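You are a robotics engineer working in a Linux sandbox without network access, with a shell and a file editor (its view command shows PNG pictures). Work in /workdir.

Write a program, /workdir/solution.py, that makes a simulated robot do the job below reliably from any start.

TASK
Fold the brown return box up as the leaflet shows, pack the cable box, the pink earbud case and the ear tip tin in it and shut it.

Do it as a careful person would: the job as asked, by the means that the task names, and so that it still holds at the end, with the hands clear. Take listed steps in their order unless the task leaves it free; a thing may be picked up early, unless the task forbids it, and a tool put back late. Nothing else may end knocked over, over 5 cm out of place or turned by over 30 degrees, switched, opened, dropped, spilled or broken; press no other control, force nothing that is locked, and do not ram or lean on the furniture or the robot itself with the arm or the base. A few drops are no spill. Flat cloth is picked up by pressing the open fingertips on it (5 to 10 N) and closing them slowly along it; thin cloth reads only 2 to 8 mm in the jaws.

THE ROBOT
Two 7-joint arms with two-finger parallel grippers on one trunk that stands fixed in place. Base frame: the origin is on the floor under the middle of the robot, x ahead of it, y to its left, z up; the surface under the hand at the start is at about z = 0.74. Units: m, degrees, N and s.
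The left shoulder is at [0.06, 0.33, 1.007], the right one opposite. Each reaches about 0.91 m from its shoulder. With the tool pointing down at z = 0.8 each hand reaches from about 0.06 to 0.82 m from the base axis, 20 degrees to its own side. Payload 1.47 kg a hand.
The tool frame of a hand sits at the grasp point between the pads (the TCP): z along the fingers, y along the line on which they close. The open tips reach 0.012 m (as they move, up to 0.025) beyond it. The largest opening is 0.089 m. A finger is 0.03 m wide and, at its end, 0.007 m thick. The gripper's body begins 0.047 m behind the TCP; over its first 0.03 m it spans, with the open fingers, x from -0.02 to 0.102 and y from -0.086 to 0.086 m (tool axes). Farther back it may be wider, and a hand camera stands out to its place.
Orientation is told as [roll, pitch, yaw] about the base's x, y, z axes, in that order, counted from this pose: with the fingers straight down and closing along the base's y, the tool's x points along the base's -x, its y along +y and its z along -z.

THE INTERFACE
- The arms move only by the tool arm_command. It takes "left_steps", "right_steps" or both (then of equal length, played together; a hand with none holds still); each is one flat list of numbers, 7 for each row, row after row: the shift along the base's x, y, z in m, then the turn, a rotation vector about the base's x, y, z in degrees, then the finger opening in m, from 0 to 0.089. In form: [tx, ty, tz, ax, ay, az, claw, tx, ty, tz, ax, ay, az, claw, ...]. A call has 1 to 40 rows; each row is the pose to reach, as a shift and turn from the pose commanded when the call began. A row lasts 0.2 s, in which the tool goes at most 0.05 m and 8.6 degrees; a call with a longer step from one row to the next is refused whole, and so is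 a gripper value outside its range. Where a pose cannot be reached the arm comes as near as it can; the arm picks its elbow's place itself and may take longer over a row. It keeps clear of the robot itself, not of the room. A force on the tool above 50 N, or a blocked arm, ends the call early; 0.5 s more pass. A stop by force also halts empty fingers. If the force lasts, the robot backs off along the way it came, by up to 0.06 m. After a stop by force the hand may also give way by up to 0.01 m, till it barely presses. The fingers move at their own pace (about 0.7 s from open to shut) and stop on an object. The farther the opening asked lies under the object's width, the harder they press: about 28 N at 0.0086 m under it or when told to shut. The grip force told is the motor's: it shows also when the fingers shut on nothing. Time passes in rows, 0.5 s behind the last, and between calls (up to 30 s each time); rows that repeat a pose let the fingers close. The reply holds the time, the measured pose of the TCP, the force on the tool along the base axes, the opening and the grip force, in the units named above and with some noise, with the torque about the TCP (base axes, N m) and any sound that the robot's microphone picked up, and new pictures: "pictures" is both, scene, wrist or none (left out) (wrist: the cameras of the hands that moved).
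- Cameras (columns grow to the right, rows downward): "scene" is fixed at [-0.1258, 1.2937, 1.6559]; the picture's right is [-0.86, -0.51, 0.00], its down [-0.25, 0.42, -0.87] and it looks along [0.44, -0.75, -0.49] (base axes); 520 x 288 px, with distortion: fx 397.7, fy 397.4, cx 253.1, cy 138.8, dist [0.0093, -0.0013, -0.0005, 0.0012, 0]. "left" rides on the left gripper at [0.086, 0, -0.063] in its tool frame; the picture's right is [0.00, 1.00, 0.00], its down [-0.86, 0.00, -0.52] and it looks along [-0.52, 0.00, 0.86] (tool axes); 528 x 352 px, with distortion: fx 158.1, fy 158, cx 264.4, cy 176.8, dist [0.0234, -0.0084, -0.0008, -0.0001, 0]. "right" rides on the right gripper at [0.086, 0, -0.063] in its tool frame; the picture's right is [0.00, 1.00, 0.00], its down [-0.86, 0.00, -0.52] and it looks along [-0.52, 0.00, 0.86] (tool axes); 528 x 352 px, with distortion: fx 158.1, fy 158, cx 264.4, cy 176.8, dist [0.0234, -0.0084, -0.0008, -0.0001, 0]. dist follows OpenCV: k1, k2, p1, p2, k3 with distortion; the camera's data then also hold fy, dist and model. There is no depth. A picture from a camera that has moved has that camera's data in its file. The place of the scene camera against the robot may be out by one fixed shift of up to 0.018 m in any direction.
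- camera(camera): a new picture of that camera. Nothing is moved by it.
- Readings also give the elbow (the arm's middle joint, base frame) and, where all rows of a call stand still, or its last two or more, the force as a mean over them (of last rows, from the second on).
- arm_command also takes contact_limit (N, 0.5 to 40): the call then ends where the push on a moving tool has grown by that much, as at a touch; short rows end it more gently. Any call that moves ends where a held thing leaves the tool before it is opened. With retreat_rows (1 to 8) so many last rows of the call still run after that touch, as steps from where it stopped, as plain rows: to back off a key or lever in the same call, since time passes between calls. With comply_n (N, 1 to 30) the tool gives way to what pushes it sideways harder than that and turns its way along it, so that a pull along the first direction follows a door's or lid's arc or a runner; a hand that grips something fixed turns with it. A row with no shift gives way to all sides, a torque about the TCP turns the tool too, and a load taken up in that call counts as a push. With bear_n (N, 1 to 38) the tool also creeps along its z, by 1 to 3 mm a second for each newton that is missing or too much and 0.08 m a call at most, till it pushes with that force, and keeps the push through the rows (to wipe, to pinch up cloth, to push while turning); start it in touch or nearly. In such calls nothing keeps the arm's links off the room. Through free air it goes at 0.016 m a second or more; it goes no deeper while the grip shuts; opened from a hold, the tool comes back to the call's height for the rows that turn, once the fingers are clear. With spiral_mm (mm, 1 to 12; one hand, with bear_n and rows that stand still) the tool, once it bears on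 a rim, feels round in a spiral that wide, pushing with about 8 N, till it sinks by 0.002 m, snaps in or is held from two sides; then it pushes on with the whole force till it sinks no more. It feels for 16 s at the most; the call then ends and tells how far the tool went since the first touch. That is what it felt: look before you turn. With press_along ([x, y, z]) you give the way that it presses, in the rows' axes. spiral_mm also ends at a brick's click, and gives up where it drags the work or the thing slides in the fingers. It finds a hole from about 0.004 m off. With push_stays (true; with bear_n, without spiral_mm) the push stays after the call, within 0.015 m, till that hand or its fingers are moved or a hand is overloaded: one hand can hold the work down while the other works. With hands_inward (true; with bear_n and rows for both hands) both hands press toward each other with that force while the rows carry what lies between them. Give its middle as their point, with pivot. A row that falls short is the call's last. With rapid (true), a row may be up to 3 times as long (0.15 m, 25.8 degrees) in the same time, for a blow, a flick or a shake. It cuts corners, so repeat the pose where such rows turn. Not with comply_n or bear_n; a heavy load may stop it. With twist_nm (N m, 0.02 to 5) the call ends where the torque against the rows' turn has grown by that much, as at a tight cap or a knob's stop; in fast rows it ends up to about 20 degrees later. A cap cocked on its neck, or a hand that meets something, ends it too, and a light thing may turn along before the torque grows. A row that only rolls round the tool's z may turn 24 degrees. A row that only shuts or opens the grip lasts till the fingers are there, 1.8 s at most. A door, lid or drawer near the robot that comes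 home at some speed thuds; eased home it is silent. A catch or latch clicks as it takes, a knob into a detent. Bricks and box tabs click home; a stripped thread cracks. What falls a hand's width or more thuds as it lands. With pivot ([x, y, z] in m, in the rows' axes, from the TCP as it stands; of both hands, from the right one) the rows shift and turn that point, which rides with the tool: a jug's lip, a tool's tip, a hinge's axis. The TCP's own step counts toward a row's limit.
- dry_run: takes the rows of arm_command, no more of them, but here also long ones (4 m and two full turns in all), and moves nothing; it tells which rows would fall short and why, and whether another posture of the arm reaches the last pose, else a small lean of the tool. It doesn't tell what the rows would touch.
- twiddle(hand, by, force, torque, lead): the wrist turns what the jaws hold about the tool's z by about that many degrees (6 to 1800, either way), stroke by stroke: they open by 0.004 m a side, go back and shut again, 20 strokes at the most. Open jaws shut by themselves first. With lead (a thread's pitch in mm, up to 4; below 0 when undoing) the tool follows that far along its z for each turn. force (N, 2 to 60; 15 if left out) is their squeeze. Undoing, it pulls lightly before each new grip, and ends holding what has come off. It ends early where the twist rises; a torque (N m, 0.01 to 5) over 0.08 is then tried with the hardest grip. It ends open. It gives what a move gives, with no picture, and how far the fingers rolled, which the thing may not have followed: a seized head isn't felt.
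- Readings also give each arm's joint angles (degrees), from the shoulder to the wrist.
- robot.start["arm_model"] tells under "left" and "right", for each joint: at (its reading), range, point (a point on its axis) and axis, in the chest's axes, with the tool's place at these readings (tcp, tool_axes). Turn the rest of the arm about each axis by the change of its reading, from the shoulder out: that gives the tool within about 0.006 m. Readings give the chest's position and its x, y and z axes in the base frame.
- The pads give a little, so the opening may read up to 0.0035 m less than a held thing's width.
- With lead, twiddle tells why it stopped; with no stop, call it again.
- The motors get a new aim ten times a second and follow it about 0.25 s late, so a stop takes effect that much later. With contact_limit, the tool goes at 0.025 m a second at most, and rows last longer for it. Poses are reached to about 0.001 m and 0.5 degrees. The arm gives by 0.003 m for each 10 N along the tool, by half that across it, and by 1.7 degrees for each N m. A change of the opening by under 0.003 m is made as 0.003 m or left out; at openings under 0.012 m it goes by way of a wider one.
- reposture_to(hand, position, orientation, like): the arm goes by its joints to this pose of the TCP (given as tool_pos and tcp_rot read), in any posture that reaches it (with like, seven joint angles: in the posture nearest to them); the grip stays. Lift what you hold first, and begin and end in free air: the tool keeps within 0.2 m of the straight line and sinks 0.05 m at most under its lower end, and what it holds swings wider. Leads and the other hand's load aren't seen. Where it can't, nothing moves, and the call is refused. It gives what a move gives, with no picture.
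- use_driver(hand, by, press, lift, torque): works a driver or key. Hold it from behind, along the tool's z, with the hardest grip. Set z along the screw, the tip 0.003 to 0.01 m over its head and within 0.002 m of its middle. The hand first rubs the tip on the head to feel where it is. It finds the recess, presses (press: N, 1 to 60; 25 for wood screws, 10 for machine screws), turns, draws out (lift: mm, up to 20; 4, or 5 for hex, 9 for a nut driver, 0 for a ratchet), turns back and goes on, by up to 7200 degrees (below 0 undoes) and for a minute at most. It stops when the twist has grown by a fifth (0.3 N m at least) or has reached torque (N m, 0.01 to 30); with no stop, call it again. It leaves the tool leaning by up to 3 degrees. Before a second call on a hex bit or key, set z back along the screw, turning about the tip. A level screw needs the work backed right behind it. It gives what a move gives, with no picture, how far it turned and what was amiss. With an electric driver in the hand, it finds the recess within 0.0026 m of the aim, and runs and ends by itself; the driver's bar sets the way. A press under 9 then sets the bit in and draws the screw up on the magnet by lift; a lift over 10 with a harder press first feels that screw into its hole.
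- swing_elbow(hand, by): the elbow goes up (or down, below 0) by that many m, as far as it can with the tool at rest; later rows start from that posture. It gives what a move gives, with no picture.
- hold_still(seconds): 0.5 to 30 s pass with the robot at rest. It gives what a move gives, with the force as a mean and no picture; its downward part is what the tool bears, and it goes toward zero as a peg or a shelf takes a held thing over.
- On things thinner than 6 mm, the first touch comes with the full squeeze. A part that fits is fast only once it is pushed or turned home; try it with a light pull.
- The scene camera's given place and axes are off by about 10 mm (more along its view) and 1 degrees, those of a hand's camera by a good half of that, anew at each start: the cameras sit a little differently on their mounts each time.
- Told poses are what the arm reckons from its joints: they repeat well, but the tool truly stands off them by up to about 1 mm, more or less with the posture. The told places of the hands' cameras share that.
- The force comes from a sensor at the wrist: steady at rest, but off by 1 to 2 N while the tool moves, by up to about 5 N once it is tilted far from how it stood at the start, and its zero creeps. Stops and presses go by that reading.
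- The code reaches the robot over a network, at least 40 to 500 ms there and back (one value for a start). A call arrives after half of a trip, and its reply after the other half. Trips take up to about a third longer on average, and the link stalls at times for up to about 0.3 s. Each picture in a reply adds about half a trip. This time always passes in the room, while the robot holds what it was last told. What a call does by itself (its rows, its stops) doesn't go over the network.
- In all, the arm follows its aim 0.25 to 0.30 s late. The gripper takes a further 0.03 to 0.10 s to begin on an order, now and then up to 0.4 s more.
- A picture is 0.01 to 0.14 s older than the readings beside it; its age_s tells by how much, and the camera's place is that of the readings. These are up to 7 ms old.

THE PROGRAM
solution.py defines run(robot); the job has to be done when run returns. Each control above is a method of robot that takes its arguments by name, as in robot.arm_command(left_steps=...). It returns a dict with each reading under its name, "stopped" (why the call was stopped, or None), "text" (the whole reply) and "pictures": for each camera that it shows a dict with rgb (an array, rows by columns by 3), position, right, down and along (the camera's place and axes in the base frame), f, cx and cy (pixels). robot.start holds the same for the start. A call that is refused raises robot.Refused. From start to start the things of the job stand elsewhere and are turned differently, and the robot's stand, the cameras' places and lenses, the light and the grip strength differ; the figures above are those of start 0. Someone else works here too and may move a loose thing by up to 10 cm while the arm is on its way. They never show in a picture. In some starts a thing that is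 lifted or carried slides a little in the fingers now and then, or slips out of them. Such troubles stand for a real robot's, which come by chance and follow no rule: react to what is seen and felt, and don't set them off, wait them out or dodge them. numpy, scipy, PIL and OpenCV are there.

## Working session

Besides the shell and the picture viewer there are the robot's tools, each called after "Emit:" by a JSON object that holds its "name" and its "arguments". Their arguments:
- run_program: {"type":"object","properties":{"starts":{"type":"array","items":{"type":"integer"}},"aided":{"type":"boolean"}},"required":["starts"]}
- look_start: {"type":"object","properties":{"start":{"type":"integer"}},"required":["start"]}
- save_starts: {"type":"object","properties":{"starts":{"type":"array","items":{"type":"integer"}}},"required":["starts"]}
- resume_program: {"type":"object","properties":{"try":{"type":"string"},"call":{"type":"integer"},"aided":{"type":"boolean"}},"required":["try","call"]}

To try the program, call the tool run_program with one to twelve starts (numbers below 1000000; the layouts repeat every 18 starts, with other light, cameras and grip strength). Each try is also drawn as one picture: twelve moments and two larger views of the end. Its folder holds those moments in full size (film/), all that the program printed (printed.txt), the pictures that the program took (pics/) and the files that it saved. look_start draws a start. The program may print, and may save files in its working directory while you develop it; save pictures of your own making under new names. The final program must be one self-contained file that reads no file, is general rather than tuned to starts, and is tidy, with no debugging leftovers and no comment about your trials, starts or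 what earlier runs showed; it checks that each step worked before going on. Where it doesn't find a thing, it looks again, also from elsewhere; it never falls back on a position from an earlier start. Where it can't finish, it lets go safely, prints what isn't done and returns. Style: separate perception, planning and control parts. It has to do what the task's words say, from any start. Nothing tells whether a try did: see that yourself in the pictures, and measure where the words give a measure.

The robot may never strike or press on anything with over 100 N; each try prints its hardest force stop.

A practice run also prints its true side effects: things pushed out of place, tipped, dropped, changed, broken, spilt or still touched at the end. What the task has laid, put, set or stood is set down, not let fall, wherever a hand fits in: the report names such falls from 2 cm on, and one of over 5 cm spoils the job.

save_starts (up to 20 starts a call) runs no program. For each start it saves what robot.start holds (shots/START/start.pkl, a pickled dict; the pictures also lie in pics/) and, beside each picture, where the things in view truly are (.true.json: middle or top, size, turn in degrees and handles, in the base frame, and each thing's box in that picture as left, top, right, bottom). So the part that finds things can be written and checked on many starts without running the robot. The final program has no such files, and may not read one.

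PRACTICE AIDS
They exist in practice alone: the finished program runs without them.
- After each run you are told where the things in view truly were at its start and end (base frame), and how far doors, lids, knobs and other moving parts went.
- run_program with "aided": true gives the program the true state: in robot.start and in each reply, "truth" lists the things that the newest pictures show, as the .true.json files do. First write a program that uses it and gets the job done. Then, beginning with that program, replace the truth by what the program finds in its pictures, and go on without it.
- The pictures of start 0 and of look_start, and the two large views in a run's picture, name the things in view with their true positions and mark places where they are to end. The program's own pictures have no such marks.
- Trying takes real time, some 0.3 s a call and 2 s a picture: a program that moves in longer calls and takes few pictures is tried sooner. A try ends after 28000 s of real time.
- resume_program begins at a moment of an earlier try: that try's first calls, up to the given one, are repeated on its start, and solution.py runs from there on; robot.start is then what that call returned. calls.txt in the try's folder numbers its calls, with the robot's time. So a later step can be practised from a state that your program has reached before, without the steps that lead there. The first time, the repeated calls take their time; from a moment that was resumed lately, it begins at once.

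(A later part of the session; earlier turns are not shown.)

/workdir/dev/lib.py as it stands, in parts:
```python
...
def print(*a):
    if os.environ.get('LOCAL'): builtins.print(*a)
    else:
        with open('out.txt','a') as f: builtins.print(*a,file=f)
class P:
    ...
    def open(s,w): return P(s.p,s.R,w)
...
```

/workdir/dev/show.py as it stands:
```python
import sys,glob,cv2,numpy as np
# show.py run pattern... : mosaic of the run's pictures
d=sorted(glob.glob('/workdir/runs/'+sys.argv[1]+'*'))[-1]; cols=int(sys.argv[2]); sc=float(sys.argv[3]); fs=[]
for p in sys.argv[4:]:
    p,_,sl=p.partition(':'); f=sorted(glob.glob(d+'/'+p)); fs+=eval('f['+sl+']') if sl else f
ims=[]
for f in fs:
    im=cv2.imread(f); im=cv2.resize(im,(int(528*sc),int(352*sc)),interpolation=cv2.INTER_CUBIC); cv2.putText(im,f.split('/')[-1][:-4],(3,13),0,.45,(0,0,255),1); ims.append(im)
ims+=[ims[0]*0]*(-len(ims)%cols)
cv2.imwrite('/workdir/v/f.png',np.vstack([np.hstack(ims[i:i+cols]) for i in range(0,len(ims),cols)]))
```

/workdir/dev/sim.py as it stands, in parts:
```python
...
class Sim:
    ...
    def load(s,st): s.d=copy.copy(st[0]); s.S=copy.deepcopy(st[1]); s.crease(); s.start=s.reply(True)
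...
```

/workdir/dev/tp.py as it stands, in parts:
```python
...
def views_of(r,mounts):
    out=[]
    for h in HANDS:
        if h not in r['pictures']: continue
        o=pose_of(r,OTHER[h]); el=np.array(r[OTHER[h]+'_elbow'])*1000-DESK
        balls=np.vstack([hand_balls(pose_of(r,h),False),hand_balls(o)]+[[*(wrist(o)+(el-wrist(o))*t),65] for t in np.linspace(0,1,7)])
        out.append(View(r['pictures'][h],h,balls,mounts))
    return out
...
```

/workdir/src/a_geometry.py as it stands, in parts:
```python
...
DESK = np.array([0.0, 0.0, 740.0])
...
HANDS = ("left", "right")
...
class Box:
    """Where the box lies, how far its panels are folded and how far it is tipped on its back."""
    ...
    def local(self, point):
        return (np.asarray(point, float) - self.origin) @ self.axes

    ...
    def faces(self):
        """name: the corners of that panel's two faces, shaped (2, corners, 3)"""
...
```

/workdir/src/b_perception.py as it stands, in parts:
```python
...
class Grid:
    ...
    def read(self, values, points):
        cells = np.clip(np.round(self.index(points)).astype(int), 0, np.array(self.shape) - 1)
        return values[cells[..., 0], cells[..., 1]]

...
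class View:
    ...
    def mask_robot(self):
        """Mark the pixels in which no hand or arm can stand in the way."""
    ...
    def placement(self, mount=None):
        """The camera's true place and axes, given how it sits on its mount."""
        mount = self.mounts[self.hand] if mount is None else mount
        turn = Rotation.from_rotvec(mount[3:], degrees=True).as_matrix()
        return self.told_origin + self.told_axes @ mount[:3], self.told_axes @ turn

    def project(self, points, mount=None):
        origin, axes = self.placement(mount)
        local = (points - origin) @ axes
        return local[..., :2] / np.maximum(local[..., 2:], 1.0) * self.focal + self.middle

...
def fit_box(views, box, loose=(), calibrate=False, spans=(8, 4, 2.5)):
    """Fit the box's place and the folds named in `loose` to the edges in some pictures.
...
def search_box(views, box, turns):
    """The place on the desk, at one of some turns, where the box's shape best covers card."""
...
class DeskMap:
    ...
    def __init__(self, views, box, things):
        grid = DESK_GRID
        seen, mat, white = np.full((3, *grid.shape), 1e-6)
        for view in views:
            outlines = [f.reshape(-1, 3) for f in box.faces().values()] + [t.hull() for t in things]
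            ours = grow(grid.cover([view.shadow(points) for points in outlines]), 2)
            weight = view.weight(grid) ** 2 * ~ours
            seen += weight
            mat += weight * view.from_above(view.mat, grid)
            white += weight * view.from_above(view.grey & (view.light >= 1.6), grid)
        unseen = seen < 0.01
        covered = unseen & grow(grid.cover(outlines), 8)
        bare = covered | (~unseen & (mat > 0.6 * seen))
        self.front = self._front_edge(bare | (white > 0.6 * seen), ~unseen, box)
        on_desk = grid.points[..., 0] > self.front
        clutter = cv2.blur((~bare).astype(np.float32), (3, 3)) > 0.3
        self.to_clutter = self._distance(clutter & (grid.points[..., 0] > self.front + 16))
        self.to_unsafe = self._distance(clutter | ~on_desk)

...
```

View /workdir/start0/pics/000_left.png

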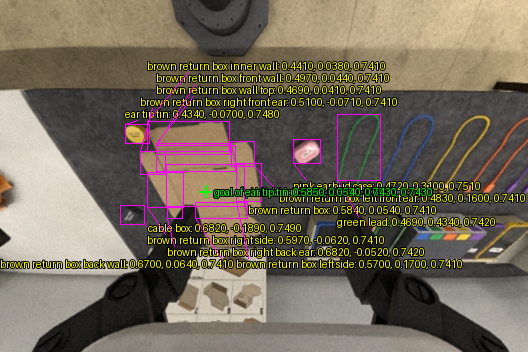

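```bash
cd /workdir; cat > dev/tq.py <<'E'
exec(open('/workdir/dev/tp.py').read().split("if __name__")[0])
k=int(sys.argv[1])
V=pickle.load(open(f'/workdir/runs/040_start{k}/survey.pkl','rb')); T={t['name']:t for v in V for t in v['truth']}
M={h:np.zeros(6) for h in HANDS}; vs=[w for r in V for w in views_of(r,M)]
b0=search_box(vs,Box(500,0,0),np.arange(0,360,5)); b,q=fit_box(vs,b0,calibrate=True,spans=(10,6,3,2.5))
for v in vs: v.mask_robot()
ims=[]
for v in vs:
    im=np.clip(v.image*60,0,255).astype(np.uint8)[...,::-1].copy(); im[~v.clear]//=2
    for f in b.faces().values(): cv2.polylines(im,[np.round(v.project(f[1])*16).astype(np.int32)],True,(0,255,0),1,cv2.LINE_AA,4)
    ims.append(im); print(v.hand,v.placement()[0].round())
print([ (n,t['centre']) for r in V for t in r['truth'] for n in [t['name']] if n.startswith('pink')])
cv2.imwrite('/workdir/v/f.png',np.vstack([np.hstack(ims[i:i+2]) for i in range(0,8,2)]))
E
python3 dev/tq.py 109; cat solution.py | tail -30
```

```text
left [339. 202. 386.]
right [ 315. -220.  366.]
left [472.  89. 333.]
right [ 481. -111.  342.]
left [642. 121. 333.]
right [ 648. -191.  342.]
left [482.  82. 302.]
right [ 488. -162.  312.]
[('pink earbud case', [0.429, 0.234, 0.751]), ('pink earbud case', [0.429, 0.234, 0.751]), ('pink earbud case', [0.429, 0.234, 0.751]), ('pink earbud case', [0.429, 0.234, 0.751])]
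import sys,pickle; sys.path.insert(0,'/workdir/dev')
from steps import *
def run(robot):
    g=Rig(robot); g.frame(0,0,0); V=[]
    def keep(r): V.append({k:v for k,v in r.items() if k!='text'})
    keep(robot.start)
    def pose(x,y,z,yaw): return P([x,y,z],ori(yaw),89)
    g.go(left=pose(480,170,270,90),right=pose(480,-200,270,-90),hold=1,step=45,deg=8,pictures='wrist'); keep(g.last)
    g.go(left=pose(560,130,270,179),right=pose(560,-190,270,-179),hold=1,step=45,deg=8,pictures='wrist'); keep(g.last)
    g.go(left=pose(400,90,240,180),right=pose(400,-160,240,-180),hold=1,step=45,deg=8,pictures='wrist'); keep(g.last)
    pickle.dump(V,open('survey.pkl','wb'))
```

View /workdir/v/f.png

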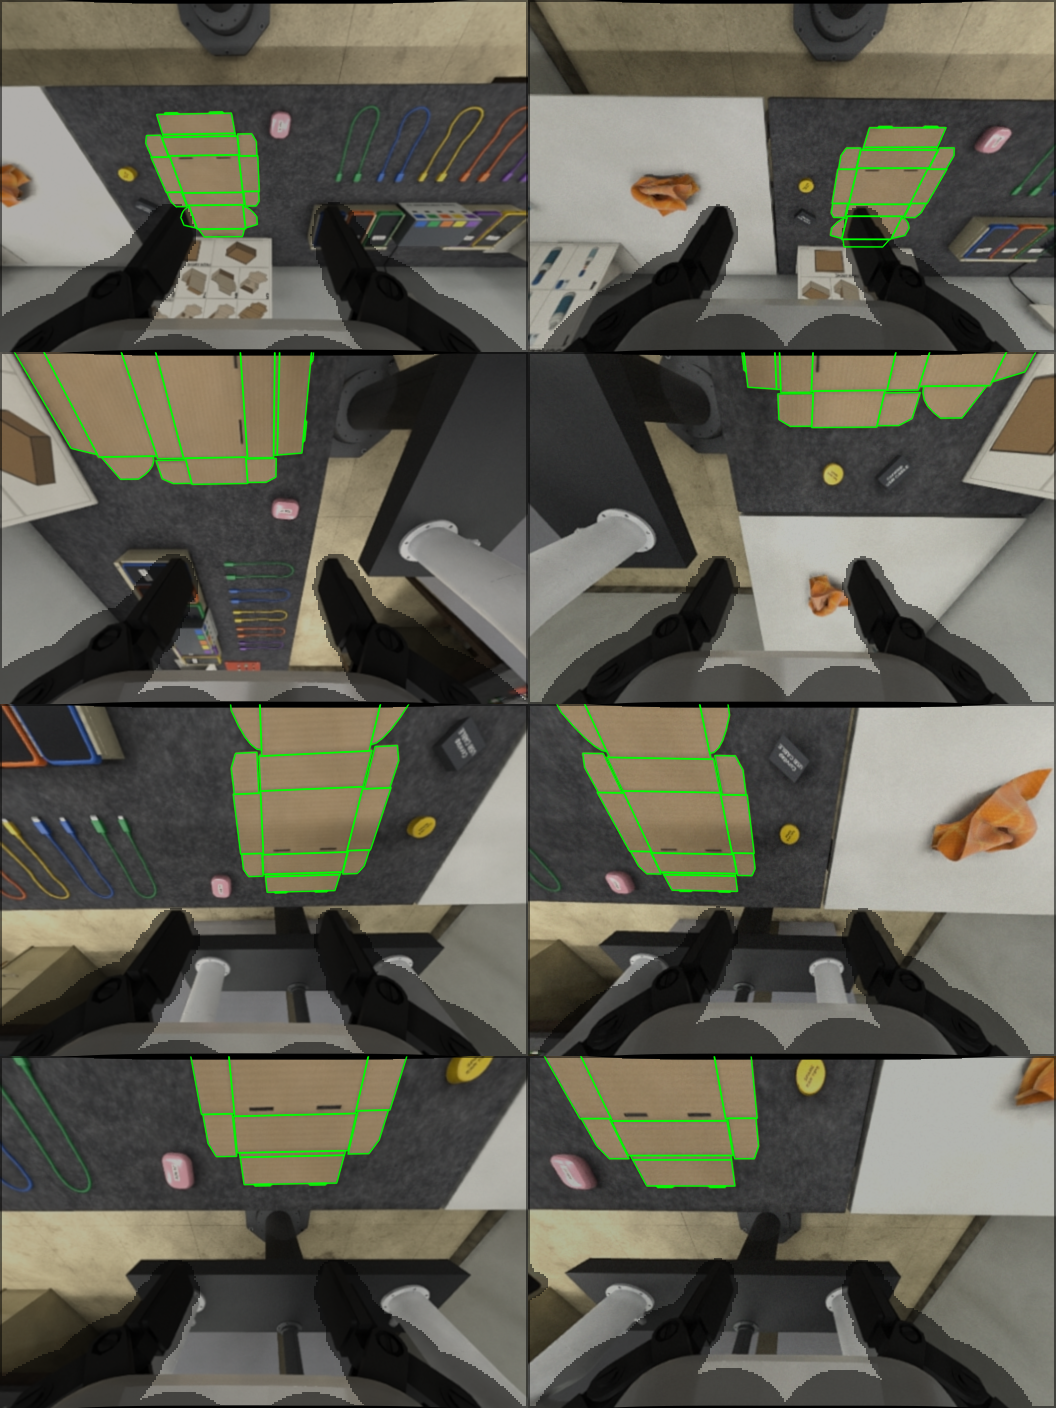

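```bash
cd /workdir; sed -i 's/ours = grow(grid.cover(\[view.shadow(points) for points in outlines\]), 2)/ours = grow(grid.cover([view.shadow(points) for points in outlines]), 5)/; s/grow(grid.cover(outlines), 8)/grow(grid.cover(outlines), 10)/' src/b_perception.py
cat > dev/tq.py <<'E'
exec(open('/workdir/dev/tp.py').read().split("if __name__")[0])
import collections
A=collections.defaultdict(list)
for k in range(108,117):
    V=pickle.load(open(f'/workdir/runs/040_start{k}/survey.pkl','rb')); T={t['name']:t for v in V for t in v['truth']}
    M={h:np.zeros(6) for h in HANDS}; vs=[w for r in V for w in views_of(r,M)]
    b0=search_box(vs,Box(500,0,0),np.arange(0,360,5)); b,q=fit_box(vs,b0,calibrate=True,spans=(10,6,3,2.5))
    if k==112: continue
    for n,t in T.items():
        if n.startswith('brown') : A[n].append(b.local(np.array(t.get('pivot',t['centre']))*1000-DESK))
for n,a in A.items(): print(n[17:],np.mean(a,0).round(1),np.std(a,0).round(1))
print([l for l in V[1]['truth'] if 'back wall' in l['name']])
print({k:v for k,v in V[1].items() if k not in('pictures','truth')}.keys(), V[1]['pictures']['left'].keys())
E
python3 dev/tq.py; cat runs/*/out.txt | grep -a '!!' | cut -d' ' -f3- | sed 's/[0-9.]\+/N/g' | sort | uniq -c | sort -rn | head -20
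```

```text
     18 ['stops so far: N, the hardest at N N']
      3 ['right hand out of reach, approached as far as the arm can: row N (row N: joint N at its end (N is at the shoulder); short by N m and N degrees)']
      2 ['stopped in row N (left hand): the held thing left the tool; the commanded pose is now the measured one']
      2 ['stopped in row N (left hand): the held thing left the tool']
      2 ['heard: click, click']
      1 ['stops so far: N, the hardest at N N', 'stopped in row N (right hand): the force on the tool passed its limit at N N (the readings are from after the stop)']
      1 ['stopped in row N (right hand): the held thing left the tool; the commanded pose is now the measured one']Traceback (most recent call last):
  File "/workdir/dev/tq.py", line 10, in <module>
    if n.startswith('brown') : A[n].append(b.local(np.array(t.get('pivot',t['centre']))*1000-DESK))
                                                                          ~^^^^^^^^^^
KeyError: 'centre'
```

```bash
cd /workdir; sed -i "s/np.array(t.get('pivot',t\['centre'\]))/np.array(t.get('pivot') or t.get('centre') or [0,0,0])/" dev/tq.py; python3 dev/tq.py; grep -rah '!!' runs/*/printed.txt | cut -d' ' -f3- | sed 's/[0-9.]\+/N/g' | sort | uniq -c | sort -rn | head -20
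```

```text
 [ 1.5 -0.2  1. ] [0.8 0.6 0. ]
inside [-439.4   79.  -740. ] [ 90.3 125.4   0. ]
left front ear [-56.9 117.    1. ] [0.6 0.5 0. ]
right front ear [ -56.8 -117.7    1. ] [0.6 0.5 0. ]
left side [ 1.2 91.   1. ] [0.8 0.7 0. ]
inner wall [-117.1   -0.4    1. ] [0.5 0.5 0. ]
right side [  1.5 -91.9   1. ] [0.7 0.5 0. ]
wall top [-110.2   -0.4    1. ] [0.7 0.5 0. ]
front wall [-60.2  -0.3   1. ] [0.8 0.6 0. ]
left back ear [ 59.4 116.9   1. ] [0.6 0.7 0. ]
back wall [63.1 -0.2  1. ] [0.8 0.8 0. ]
right back ear [  60.  -117.5    1. ] [0.8 0.7 0. ]
left lid wing [169.5  86.9   1.1] [0.7 0.9 0.3]
lid [112.8  -0.2   1. ] [0.6 0.8 0. ]
right lid wing [169.9 -87.    1. ] [0.9 0.7 0. ]
lid flap [2.258e+02 2.000e-01 1.000e+00] [0.6 1.1 0. ]
[{'name': 'brown return box back wall', 'centre': [0.508, 0.033, 0.741], 'moves': 'turns', 'axis': [0.46, -0.89, 0.0], 'pivot': [0.486, 0.021, 0.741], 'now': -0.0, 'shut_open': [90.0, 0.0]}]
dict_keys(['stopped', 'time_s', 'left_tool_pos', 'left_tcp_rot', 'left_force', 'left_torque', 'left_opening', 'left_grasp_force', 'left_joint angles', 'left_elbow', 'right_tool_pos', 'right_tcp_rot', 'right_force', 'right_torque', 'right_opening', 'right_grasp_force', 'right_joint angles', 'right_elbow', "left joints allow a turn about the tool's z of", "right joints allow a turn about the tool's z of", 'chest position', 'chest axes']) dict_keys(['position', 'right', 'down', 'along', 'f', 'cx', 'cy', 'fy', 'dist', 'model', 'age_s', 'rgb'])
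     15 ['right hand out of reach, approached as far as the arm can: row N (row N: joint N at its end (N is at the shoulder); short by N m and N degrees)']
     12 ['stops so far: N, the hardest at N N']
      7  ['left_mean force: [N, -N, -N]', 'right_mean force: [-N, -N, N]', 'right_still pressing with: N']
      4 ['left hand out of reach, approached as far as the arm can: row N (row N: joint N at its end (N is at the shoulder); short by N m and N degrees)']
      3  ['left_mean force: [N, N, -N]', 'right_mean force: [-N, -N, N]', 'right_still pressing with: N']
      2 ['right hand out of reach, approached as far as the arm can: row N (row N: joint N, N at its end (N is at the shoulder); short by N m and N degrees)']
      2 ['left hand out of reach, approached as far as the arm can: row N (row N: joint N at its end (N is at the shoulder); short by N m and N degrees)', 'right hand out of reach, approached as far as the arm can: row N (row N: joint N, N at its end (N is at the shoulder); short by N m and N degrees)']
      2 ["stopped in row N (left hand): the force on the tool changed by as much as was asked; the commanded pose now lies on the row's line, as far along as the tool got"]
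      1 stopped in row N (left hand): the force on the tool changed by as much as was asked; the commanded pose now lies on the row's line, as far along as the tool got ['right_still pressing with: N', "stopped in row N (left hand): the force on the tool changed by as much as was asked; the commanded pose now lies on the row's line, as far along as the tool got"]
      1 ['stops so far: N, the hardest at N N', 'stopped in row N (right hand): the force on the tool passed its limit at N N (the readings are from after the stop); the commanded pose is now the measured one']
      1 ['stops so far: N', "stopped in row N (right hand): the arm was blocked (arm near the robot's body); the commanded pose is now the measured one"]
      1 ['stopped in row N (left hand): the held thing left the tool; the commanded pose is now the measured one']
      1 ['left hand out of reach, approached as far as the arm can: row N (row N: joint N, N at its end (N is at the shoulder); short by N m and N degrees)']
      1  ['left_mean force: [N, N, N]', 'right_mean force: [-N, -N, N]', 'right_still pressing with: N']
      1  ['left_mean force: [N, -N, -N]', 'right_mean force: [N, -N, -N]']
```

```bash
cd /workdir; for r in 021 022 023 024; do echo == $r; cut -c1-200 runs/${r}_*/out.txt | grep -a -E 'grip|lift|turn|down|up:' | head -12; done; tail -12 runs/024*/solution.py; python3 dev/show.py 024 3 0.8 'pics/*scene.png:-5:'
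```

```text
== 021
== 022
== 023
== 024
#6 grip: L w43.9 
#12 grip: R w2.7 LS=89 RS=84 LF=92 RF=90 LB=92 RB=91
#13 lift: R F(0,0,-2) w2.7 RS=61 |box (1,-2,22,0,9)
#14 turn: R w2.7  |box (50,82,22,-118,9)
#15 down: R w2.7 RS=88 |box (2,0,2,0,0)
#17 up: R 
import sys; sys.path.insert(0,'/workdir/dev')
from steps import *
def run(robot):
    g=Rig(robot); g.frame(*g.true_frame()); g.look(None)
    g.auto('left',base(g,.42,.22,180))
    move_item(g,'left','pink earbud case',.66,.22,164+90*0,58 if 0 else 44) if 0 else None
    move_item(g,'left','pink earbud case',.66,.22,74+0+180-0 if 0 else 254,44)
    g.go(left=base(g,.45,.33,200))
    carry(g,'right',.48,.03,-90)
    g.auto('right',base(g,.48,-.12,200)); g.look('end'); g.go(left=base(g,.48,.2,200),right=base(g,.48,-.12,200),pictures='both',tag='end')cut: 'runs/021_*/out.txt': No such file or directory
```

View /workdir/v/f.png

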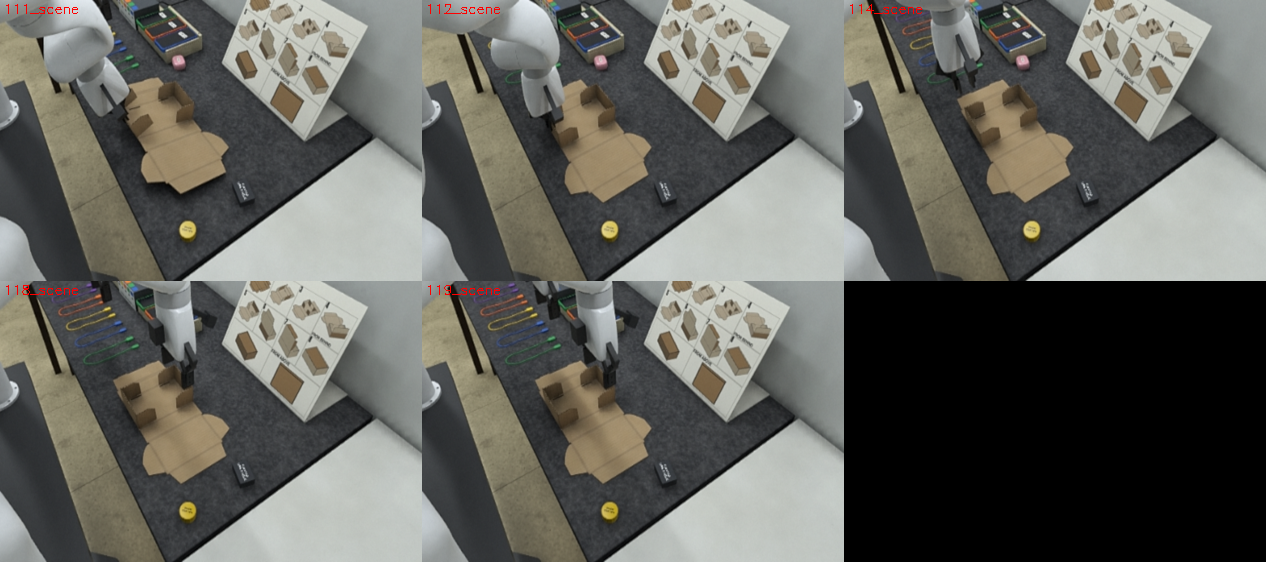

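```bash
cd /workdir
for r in 025 028 029 031 037 038 039; do echo == $r; cut -c1-150 runs/${r}_*/out.txt | head -40; done; head -5 runs/039*/calls.txt; tail -3 runs/039*/calls.txt | cut -c1-200
```

```text
== 025
#2 hold: R F(7,-10,25) 
#5 in z0=-0.2: L e(-8,1,0) F(-12,0,1) 
#6 curl: L e(-7,1,2) F(-12,-2,6) LS=88 RS=88 WT=16 IW=29 |box (-1,2,1,0,0)
#7 off: L WT=4 IW=11
#8 arc2: L F(-2,1,0) 
#9 arc10: L FW=6 WT=6 IW=14
#10 arc20: L F(-1,-1,-1) FW=12 WT=9 IW=17
#11 arc32: L F(-1,-1,-1) FW=20 WT=12 IW=20
#12 arc45: L F(-2,0,0) FW=30 WT=13 IW=23
#13 arc52: L F(-3,0,1) FW=39
#14 arc55: L e(-1,1,1) F(-4,1,1) FW=48 WT=11 IW=18
#15 arc60: L F(-3,0,0) FW=60 WT=5 IW=11
#16 arc75: L F(-3,0,1) FW=76
#17 arc90: L F(-3,1,0) FW=90
#18 rel: L FW=44
#19 pre: L e(-4,2,3) F(-6,-1,6) FW=28 WT=12 IW=24
#20 C-95: L FW=33 WT=2 IW=9
#21 C-75: L 
#22 C-55: L 
#23 C-42: L 
#24 40: L 
#25 50: L 
#26 75: L 
#27 100: L w49.6 
#28 125: L 
#29 150: L 
#30 170: L 
#31 pinch: L w2.7 
#32 open: L 
#35 end: 
== 028
#2 100: L e(1,1,2) F(-1,1,3) w52.7 FW=90 WT=71 IW=29
#3 125: L e(1,1,3) F(-1,1,4) RS=90 WT=92
#4 140: L e(1,1,5) F(-3,0,7) LS=90 WT=98 IW=37
#5 152: L e(0,1,4) F(-4,0,8) w25.8 IW=53
#6 w31 z12: L e(0,2,6) F(-6,-2,10) IW=48
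#7 w31 z5: L e(-1,4,10) F(-8,-4,18) 
#8 w24 z5: L e(1,3,5) F(-2,2,8) w25.8 IW=59
#9 w18 z6: L e(3,3,5) F(1,3,6) w24.1 FW=89 WT=95 IW=65
#10 w10 z7: L e(5,3,4) F(5,5,2) w20.4 WT=84 IW=81
#11 w0 z8: L e(4,3,3) F(5,6,0) w18.7 WT=81 IW=86
#12 w0 z10: L e(0,3,1) F(0,5,1) w9.2 WT=71 IW=109
#13 w0 z7: L e(0,3,4) F(-3,3,6) w9.2 
#14 open: L WT=78 IW=101
#17 end: 
== 029
== 031
#3 !! ['heard: click, click']
#3 seat: L e(1,0,5) F(0,-3,9) J(19,16,11,124,-5,40,33) WT=81 IW=98
#4 seated: L J(19,10,12,121,-3,50,32) 
#8 grip: R w9.5 J(42,36,3,98,-3,46,47) 
#9 tip30: R F(0,1,0) w9.5 J(12,22,27,120,33,25,7) BW=22 |box (11,0,35,0,28)
#10 tip60: R F(0,1,-2) w9.5 J(-20,22,44,129,78,41,-46) BW=57 LID=2 |box (33,0,56,0,58)
#11 tip91: R F(0,3,-3) w9.5 J(-36,41,39,127,78,69,-68) BW=90 |box (65,0,63,0,90)
#12 tip50: R F(0,1,-4) w9.5 J(-12,21,42,127,69,32,-33) BW=49 LID=0 |box (24,0,49,1,50)
#13 tip38: R F(0,0,-2) w9.5 J(1,21,36,124,50,25,-11) BW=38 |box (14,-1,39,0,38)
#14 open: R F(0,1,-3) J(1,21,36,124,50,25,-11) 
#15 out: R F(0,1,-3) J(-4,11,35,126,50,35,-10) 
#16 end: R J(-10,-3,23,131,1,51,12) 
== 037
FW=90 WT=82 IW=98 BW=37 |box (12,-1,39,0,37)
#5 hold: L F(0,-0,31) 
#8 in z0=0.5: R e(0,3,2) F(0,7,0) 
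edge -0.8
#9 curl: R e(-1,6,4) F(0,9,4) LS=90 RS=90 LB=90 RB=89 LW=40
#10 off: R LW=17
#11 hook: R F(2,2,-2) LW=50
#12 over: R F(0,1,2) LW=161
#13 rel: R LW=85
#17 in z0=0.4: R e(0,-3,0) F(0,-4,4) 
edge -0.9
#18 curl: R e(0,-5,-2) F(-2,-8,2) w45.6 RW=37
#19 off: R F(-1,0,-1) RW=15
#20 hook: R e(0,-1,-1) F(0,-2,-2) RW=47
#21 over: R F(-1,0,2) RW=163
#22 rel: R RW=85
#27 in z0=0.5: R e(2,0,0) F(6,-1,2) 
edge -1.8
#28 curl: R e(4,0,1) F(9,0,2) w45.6 FL=40
#29 off: R F(0,0,-2) FL=17
#30 hook: R F(4,0,-3) LID=2 FL=44
#31 over: R e(8,1,3) F(16,-3,5) LID=0 FL=99
#32 rel: R F(0,0,-2) FL=50
#34 end: L e(-7,-7,-24) 
== 038
LS=90 RS=90 LB=90 RB=89 FW=90 WT=82 IW=98 BW=36 RW=85 FL=50 |box (12,0,38,0,36)
#5 grip: R F(0,0,-3) w9.5 LF=90
#6 flat: R w9.5 BW=34 |box (0,0,2,0,0)
#8 out: R 
#11 hold: L e(-5,-3,-9) F(0,0,17) 
#12 65: R F(1,1,-3) BW=60 LID=3 LW=85
#13 90: R F(1,1,-2) BW=88 LID=6
#14 e55: R F(2,1,-1) BW=90 LID=34
#15 A off: L e(-1,-6,-12) BW=52 LID=14 |box (-114,-2,2,1,0)
#17 e48: R F(0,0,-2)  |box (-118,-2,1,1,0)
#18 e42: R F(0,1,-2)  |box (-122,-2,1,1,0)
#19 e35: R F(1,1,-2)  |box (-124,-2,1,1,0)
#20 e25: R F(0,1,-2) BW=55
#21 f75: L  |box (-126,-2,1,1,0)
#22 f107: L 
#23 e17: L R F(0,1,-3) w80.9 
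#24 A off: L  |box (-128,-2,1,1,0)
#25 e10: R F(0,1,-2) BW=58 LID=16 |box (-130,-2,1,1,0)
#26 e4: R F(1,0,-2)  |box (-134,-2,2,0,0)
#27 e-1: R F(0,0,-2) w77.5  |box (-140,-2,2,0,0)
#28 end: R F(1,1,-1) BW=49 LID=14
== 039
LS=90 RS=90 LB=90 RB=89 FW=90 WT=82 IW=97 BW=34 [0.4818 0.0296 0.74  ]
#3 press: L e(1,2,6) F(-1,-1,10) R F(0,1,-2) 
#4 e55: L e(0,2,6) F(-1,-1,10) R F(1,1,-2) BW=90 LID=35 LW=85 RW=85 FL=50
#5 stop: L e(-2,2,6) F(-3,-1,10) R F(1,0,-1) LID=32 |box (-3,0,1,0,0)
#6 e48: L e(-2,2,6) F(-3,0,10) R F(2,1,-1) LID=40
#7 e42: L e(-2,2,6) F(-3,0,10) R F(2,2,-1) LID=46 LW=86
#8 e35: L e(-2,2,6) F(-3,0,10) R LID=53 RW=88
#9 e25: L e(-2,2,6) F(-3,0,10) R F(1,1,-2) LID=64
#10 round: L R 
#11 f75: L R F(1,0,-3) LID=68 FL=68 |box (2,0,1,0,0)
#12 f107: L e(-2,0,-1) F(-3,1,0) R e(2,1,0) F(4,1,-2) w76.5 BW=88 LID=70 FL=100
#13 e17: L F(-1,0,0) R e(1,1,3) F(5,-1,4) LF=90 LID=74 FL=97
#14 A off: L R e(0,1,2) F(1,2,0) w81.3 BW=86 LID=78 FL=94 |box (-1,1,1,0,0)
#15 e10: L R LID=84
#16 e4: L R LID=89 LW=88 FL=90
#17 e-1: L R BW=88 LID=95
#18 end: L R F(0,0,-2) 
#20 later: 
1 4.9 s reposture_to
2 6.0 s hold_still
3 7.1 s arm_command
4 10.4 s reposture_to
5 11.5 s hold_still
202 469.9 s arm_command
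203 475.7 s hold_still
204 475.8 s cameracut: 'runs/029_*/out.txt': No such file or directory
```

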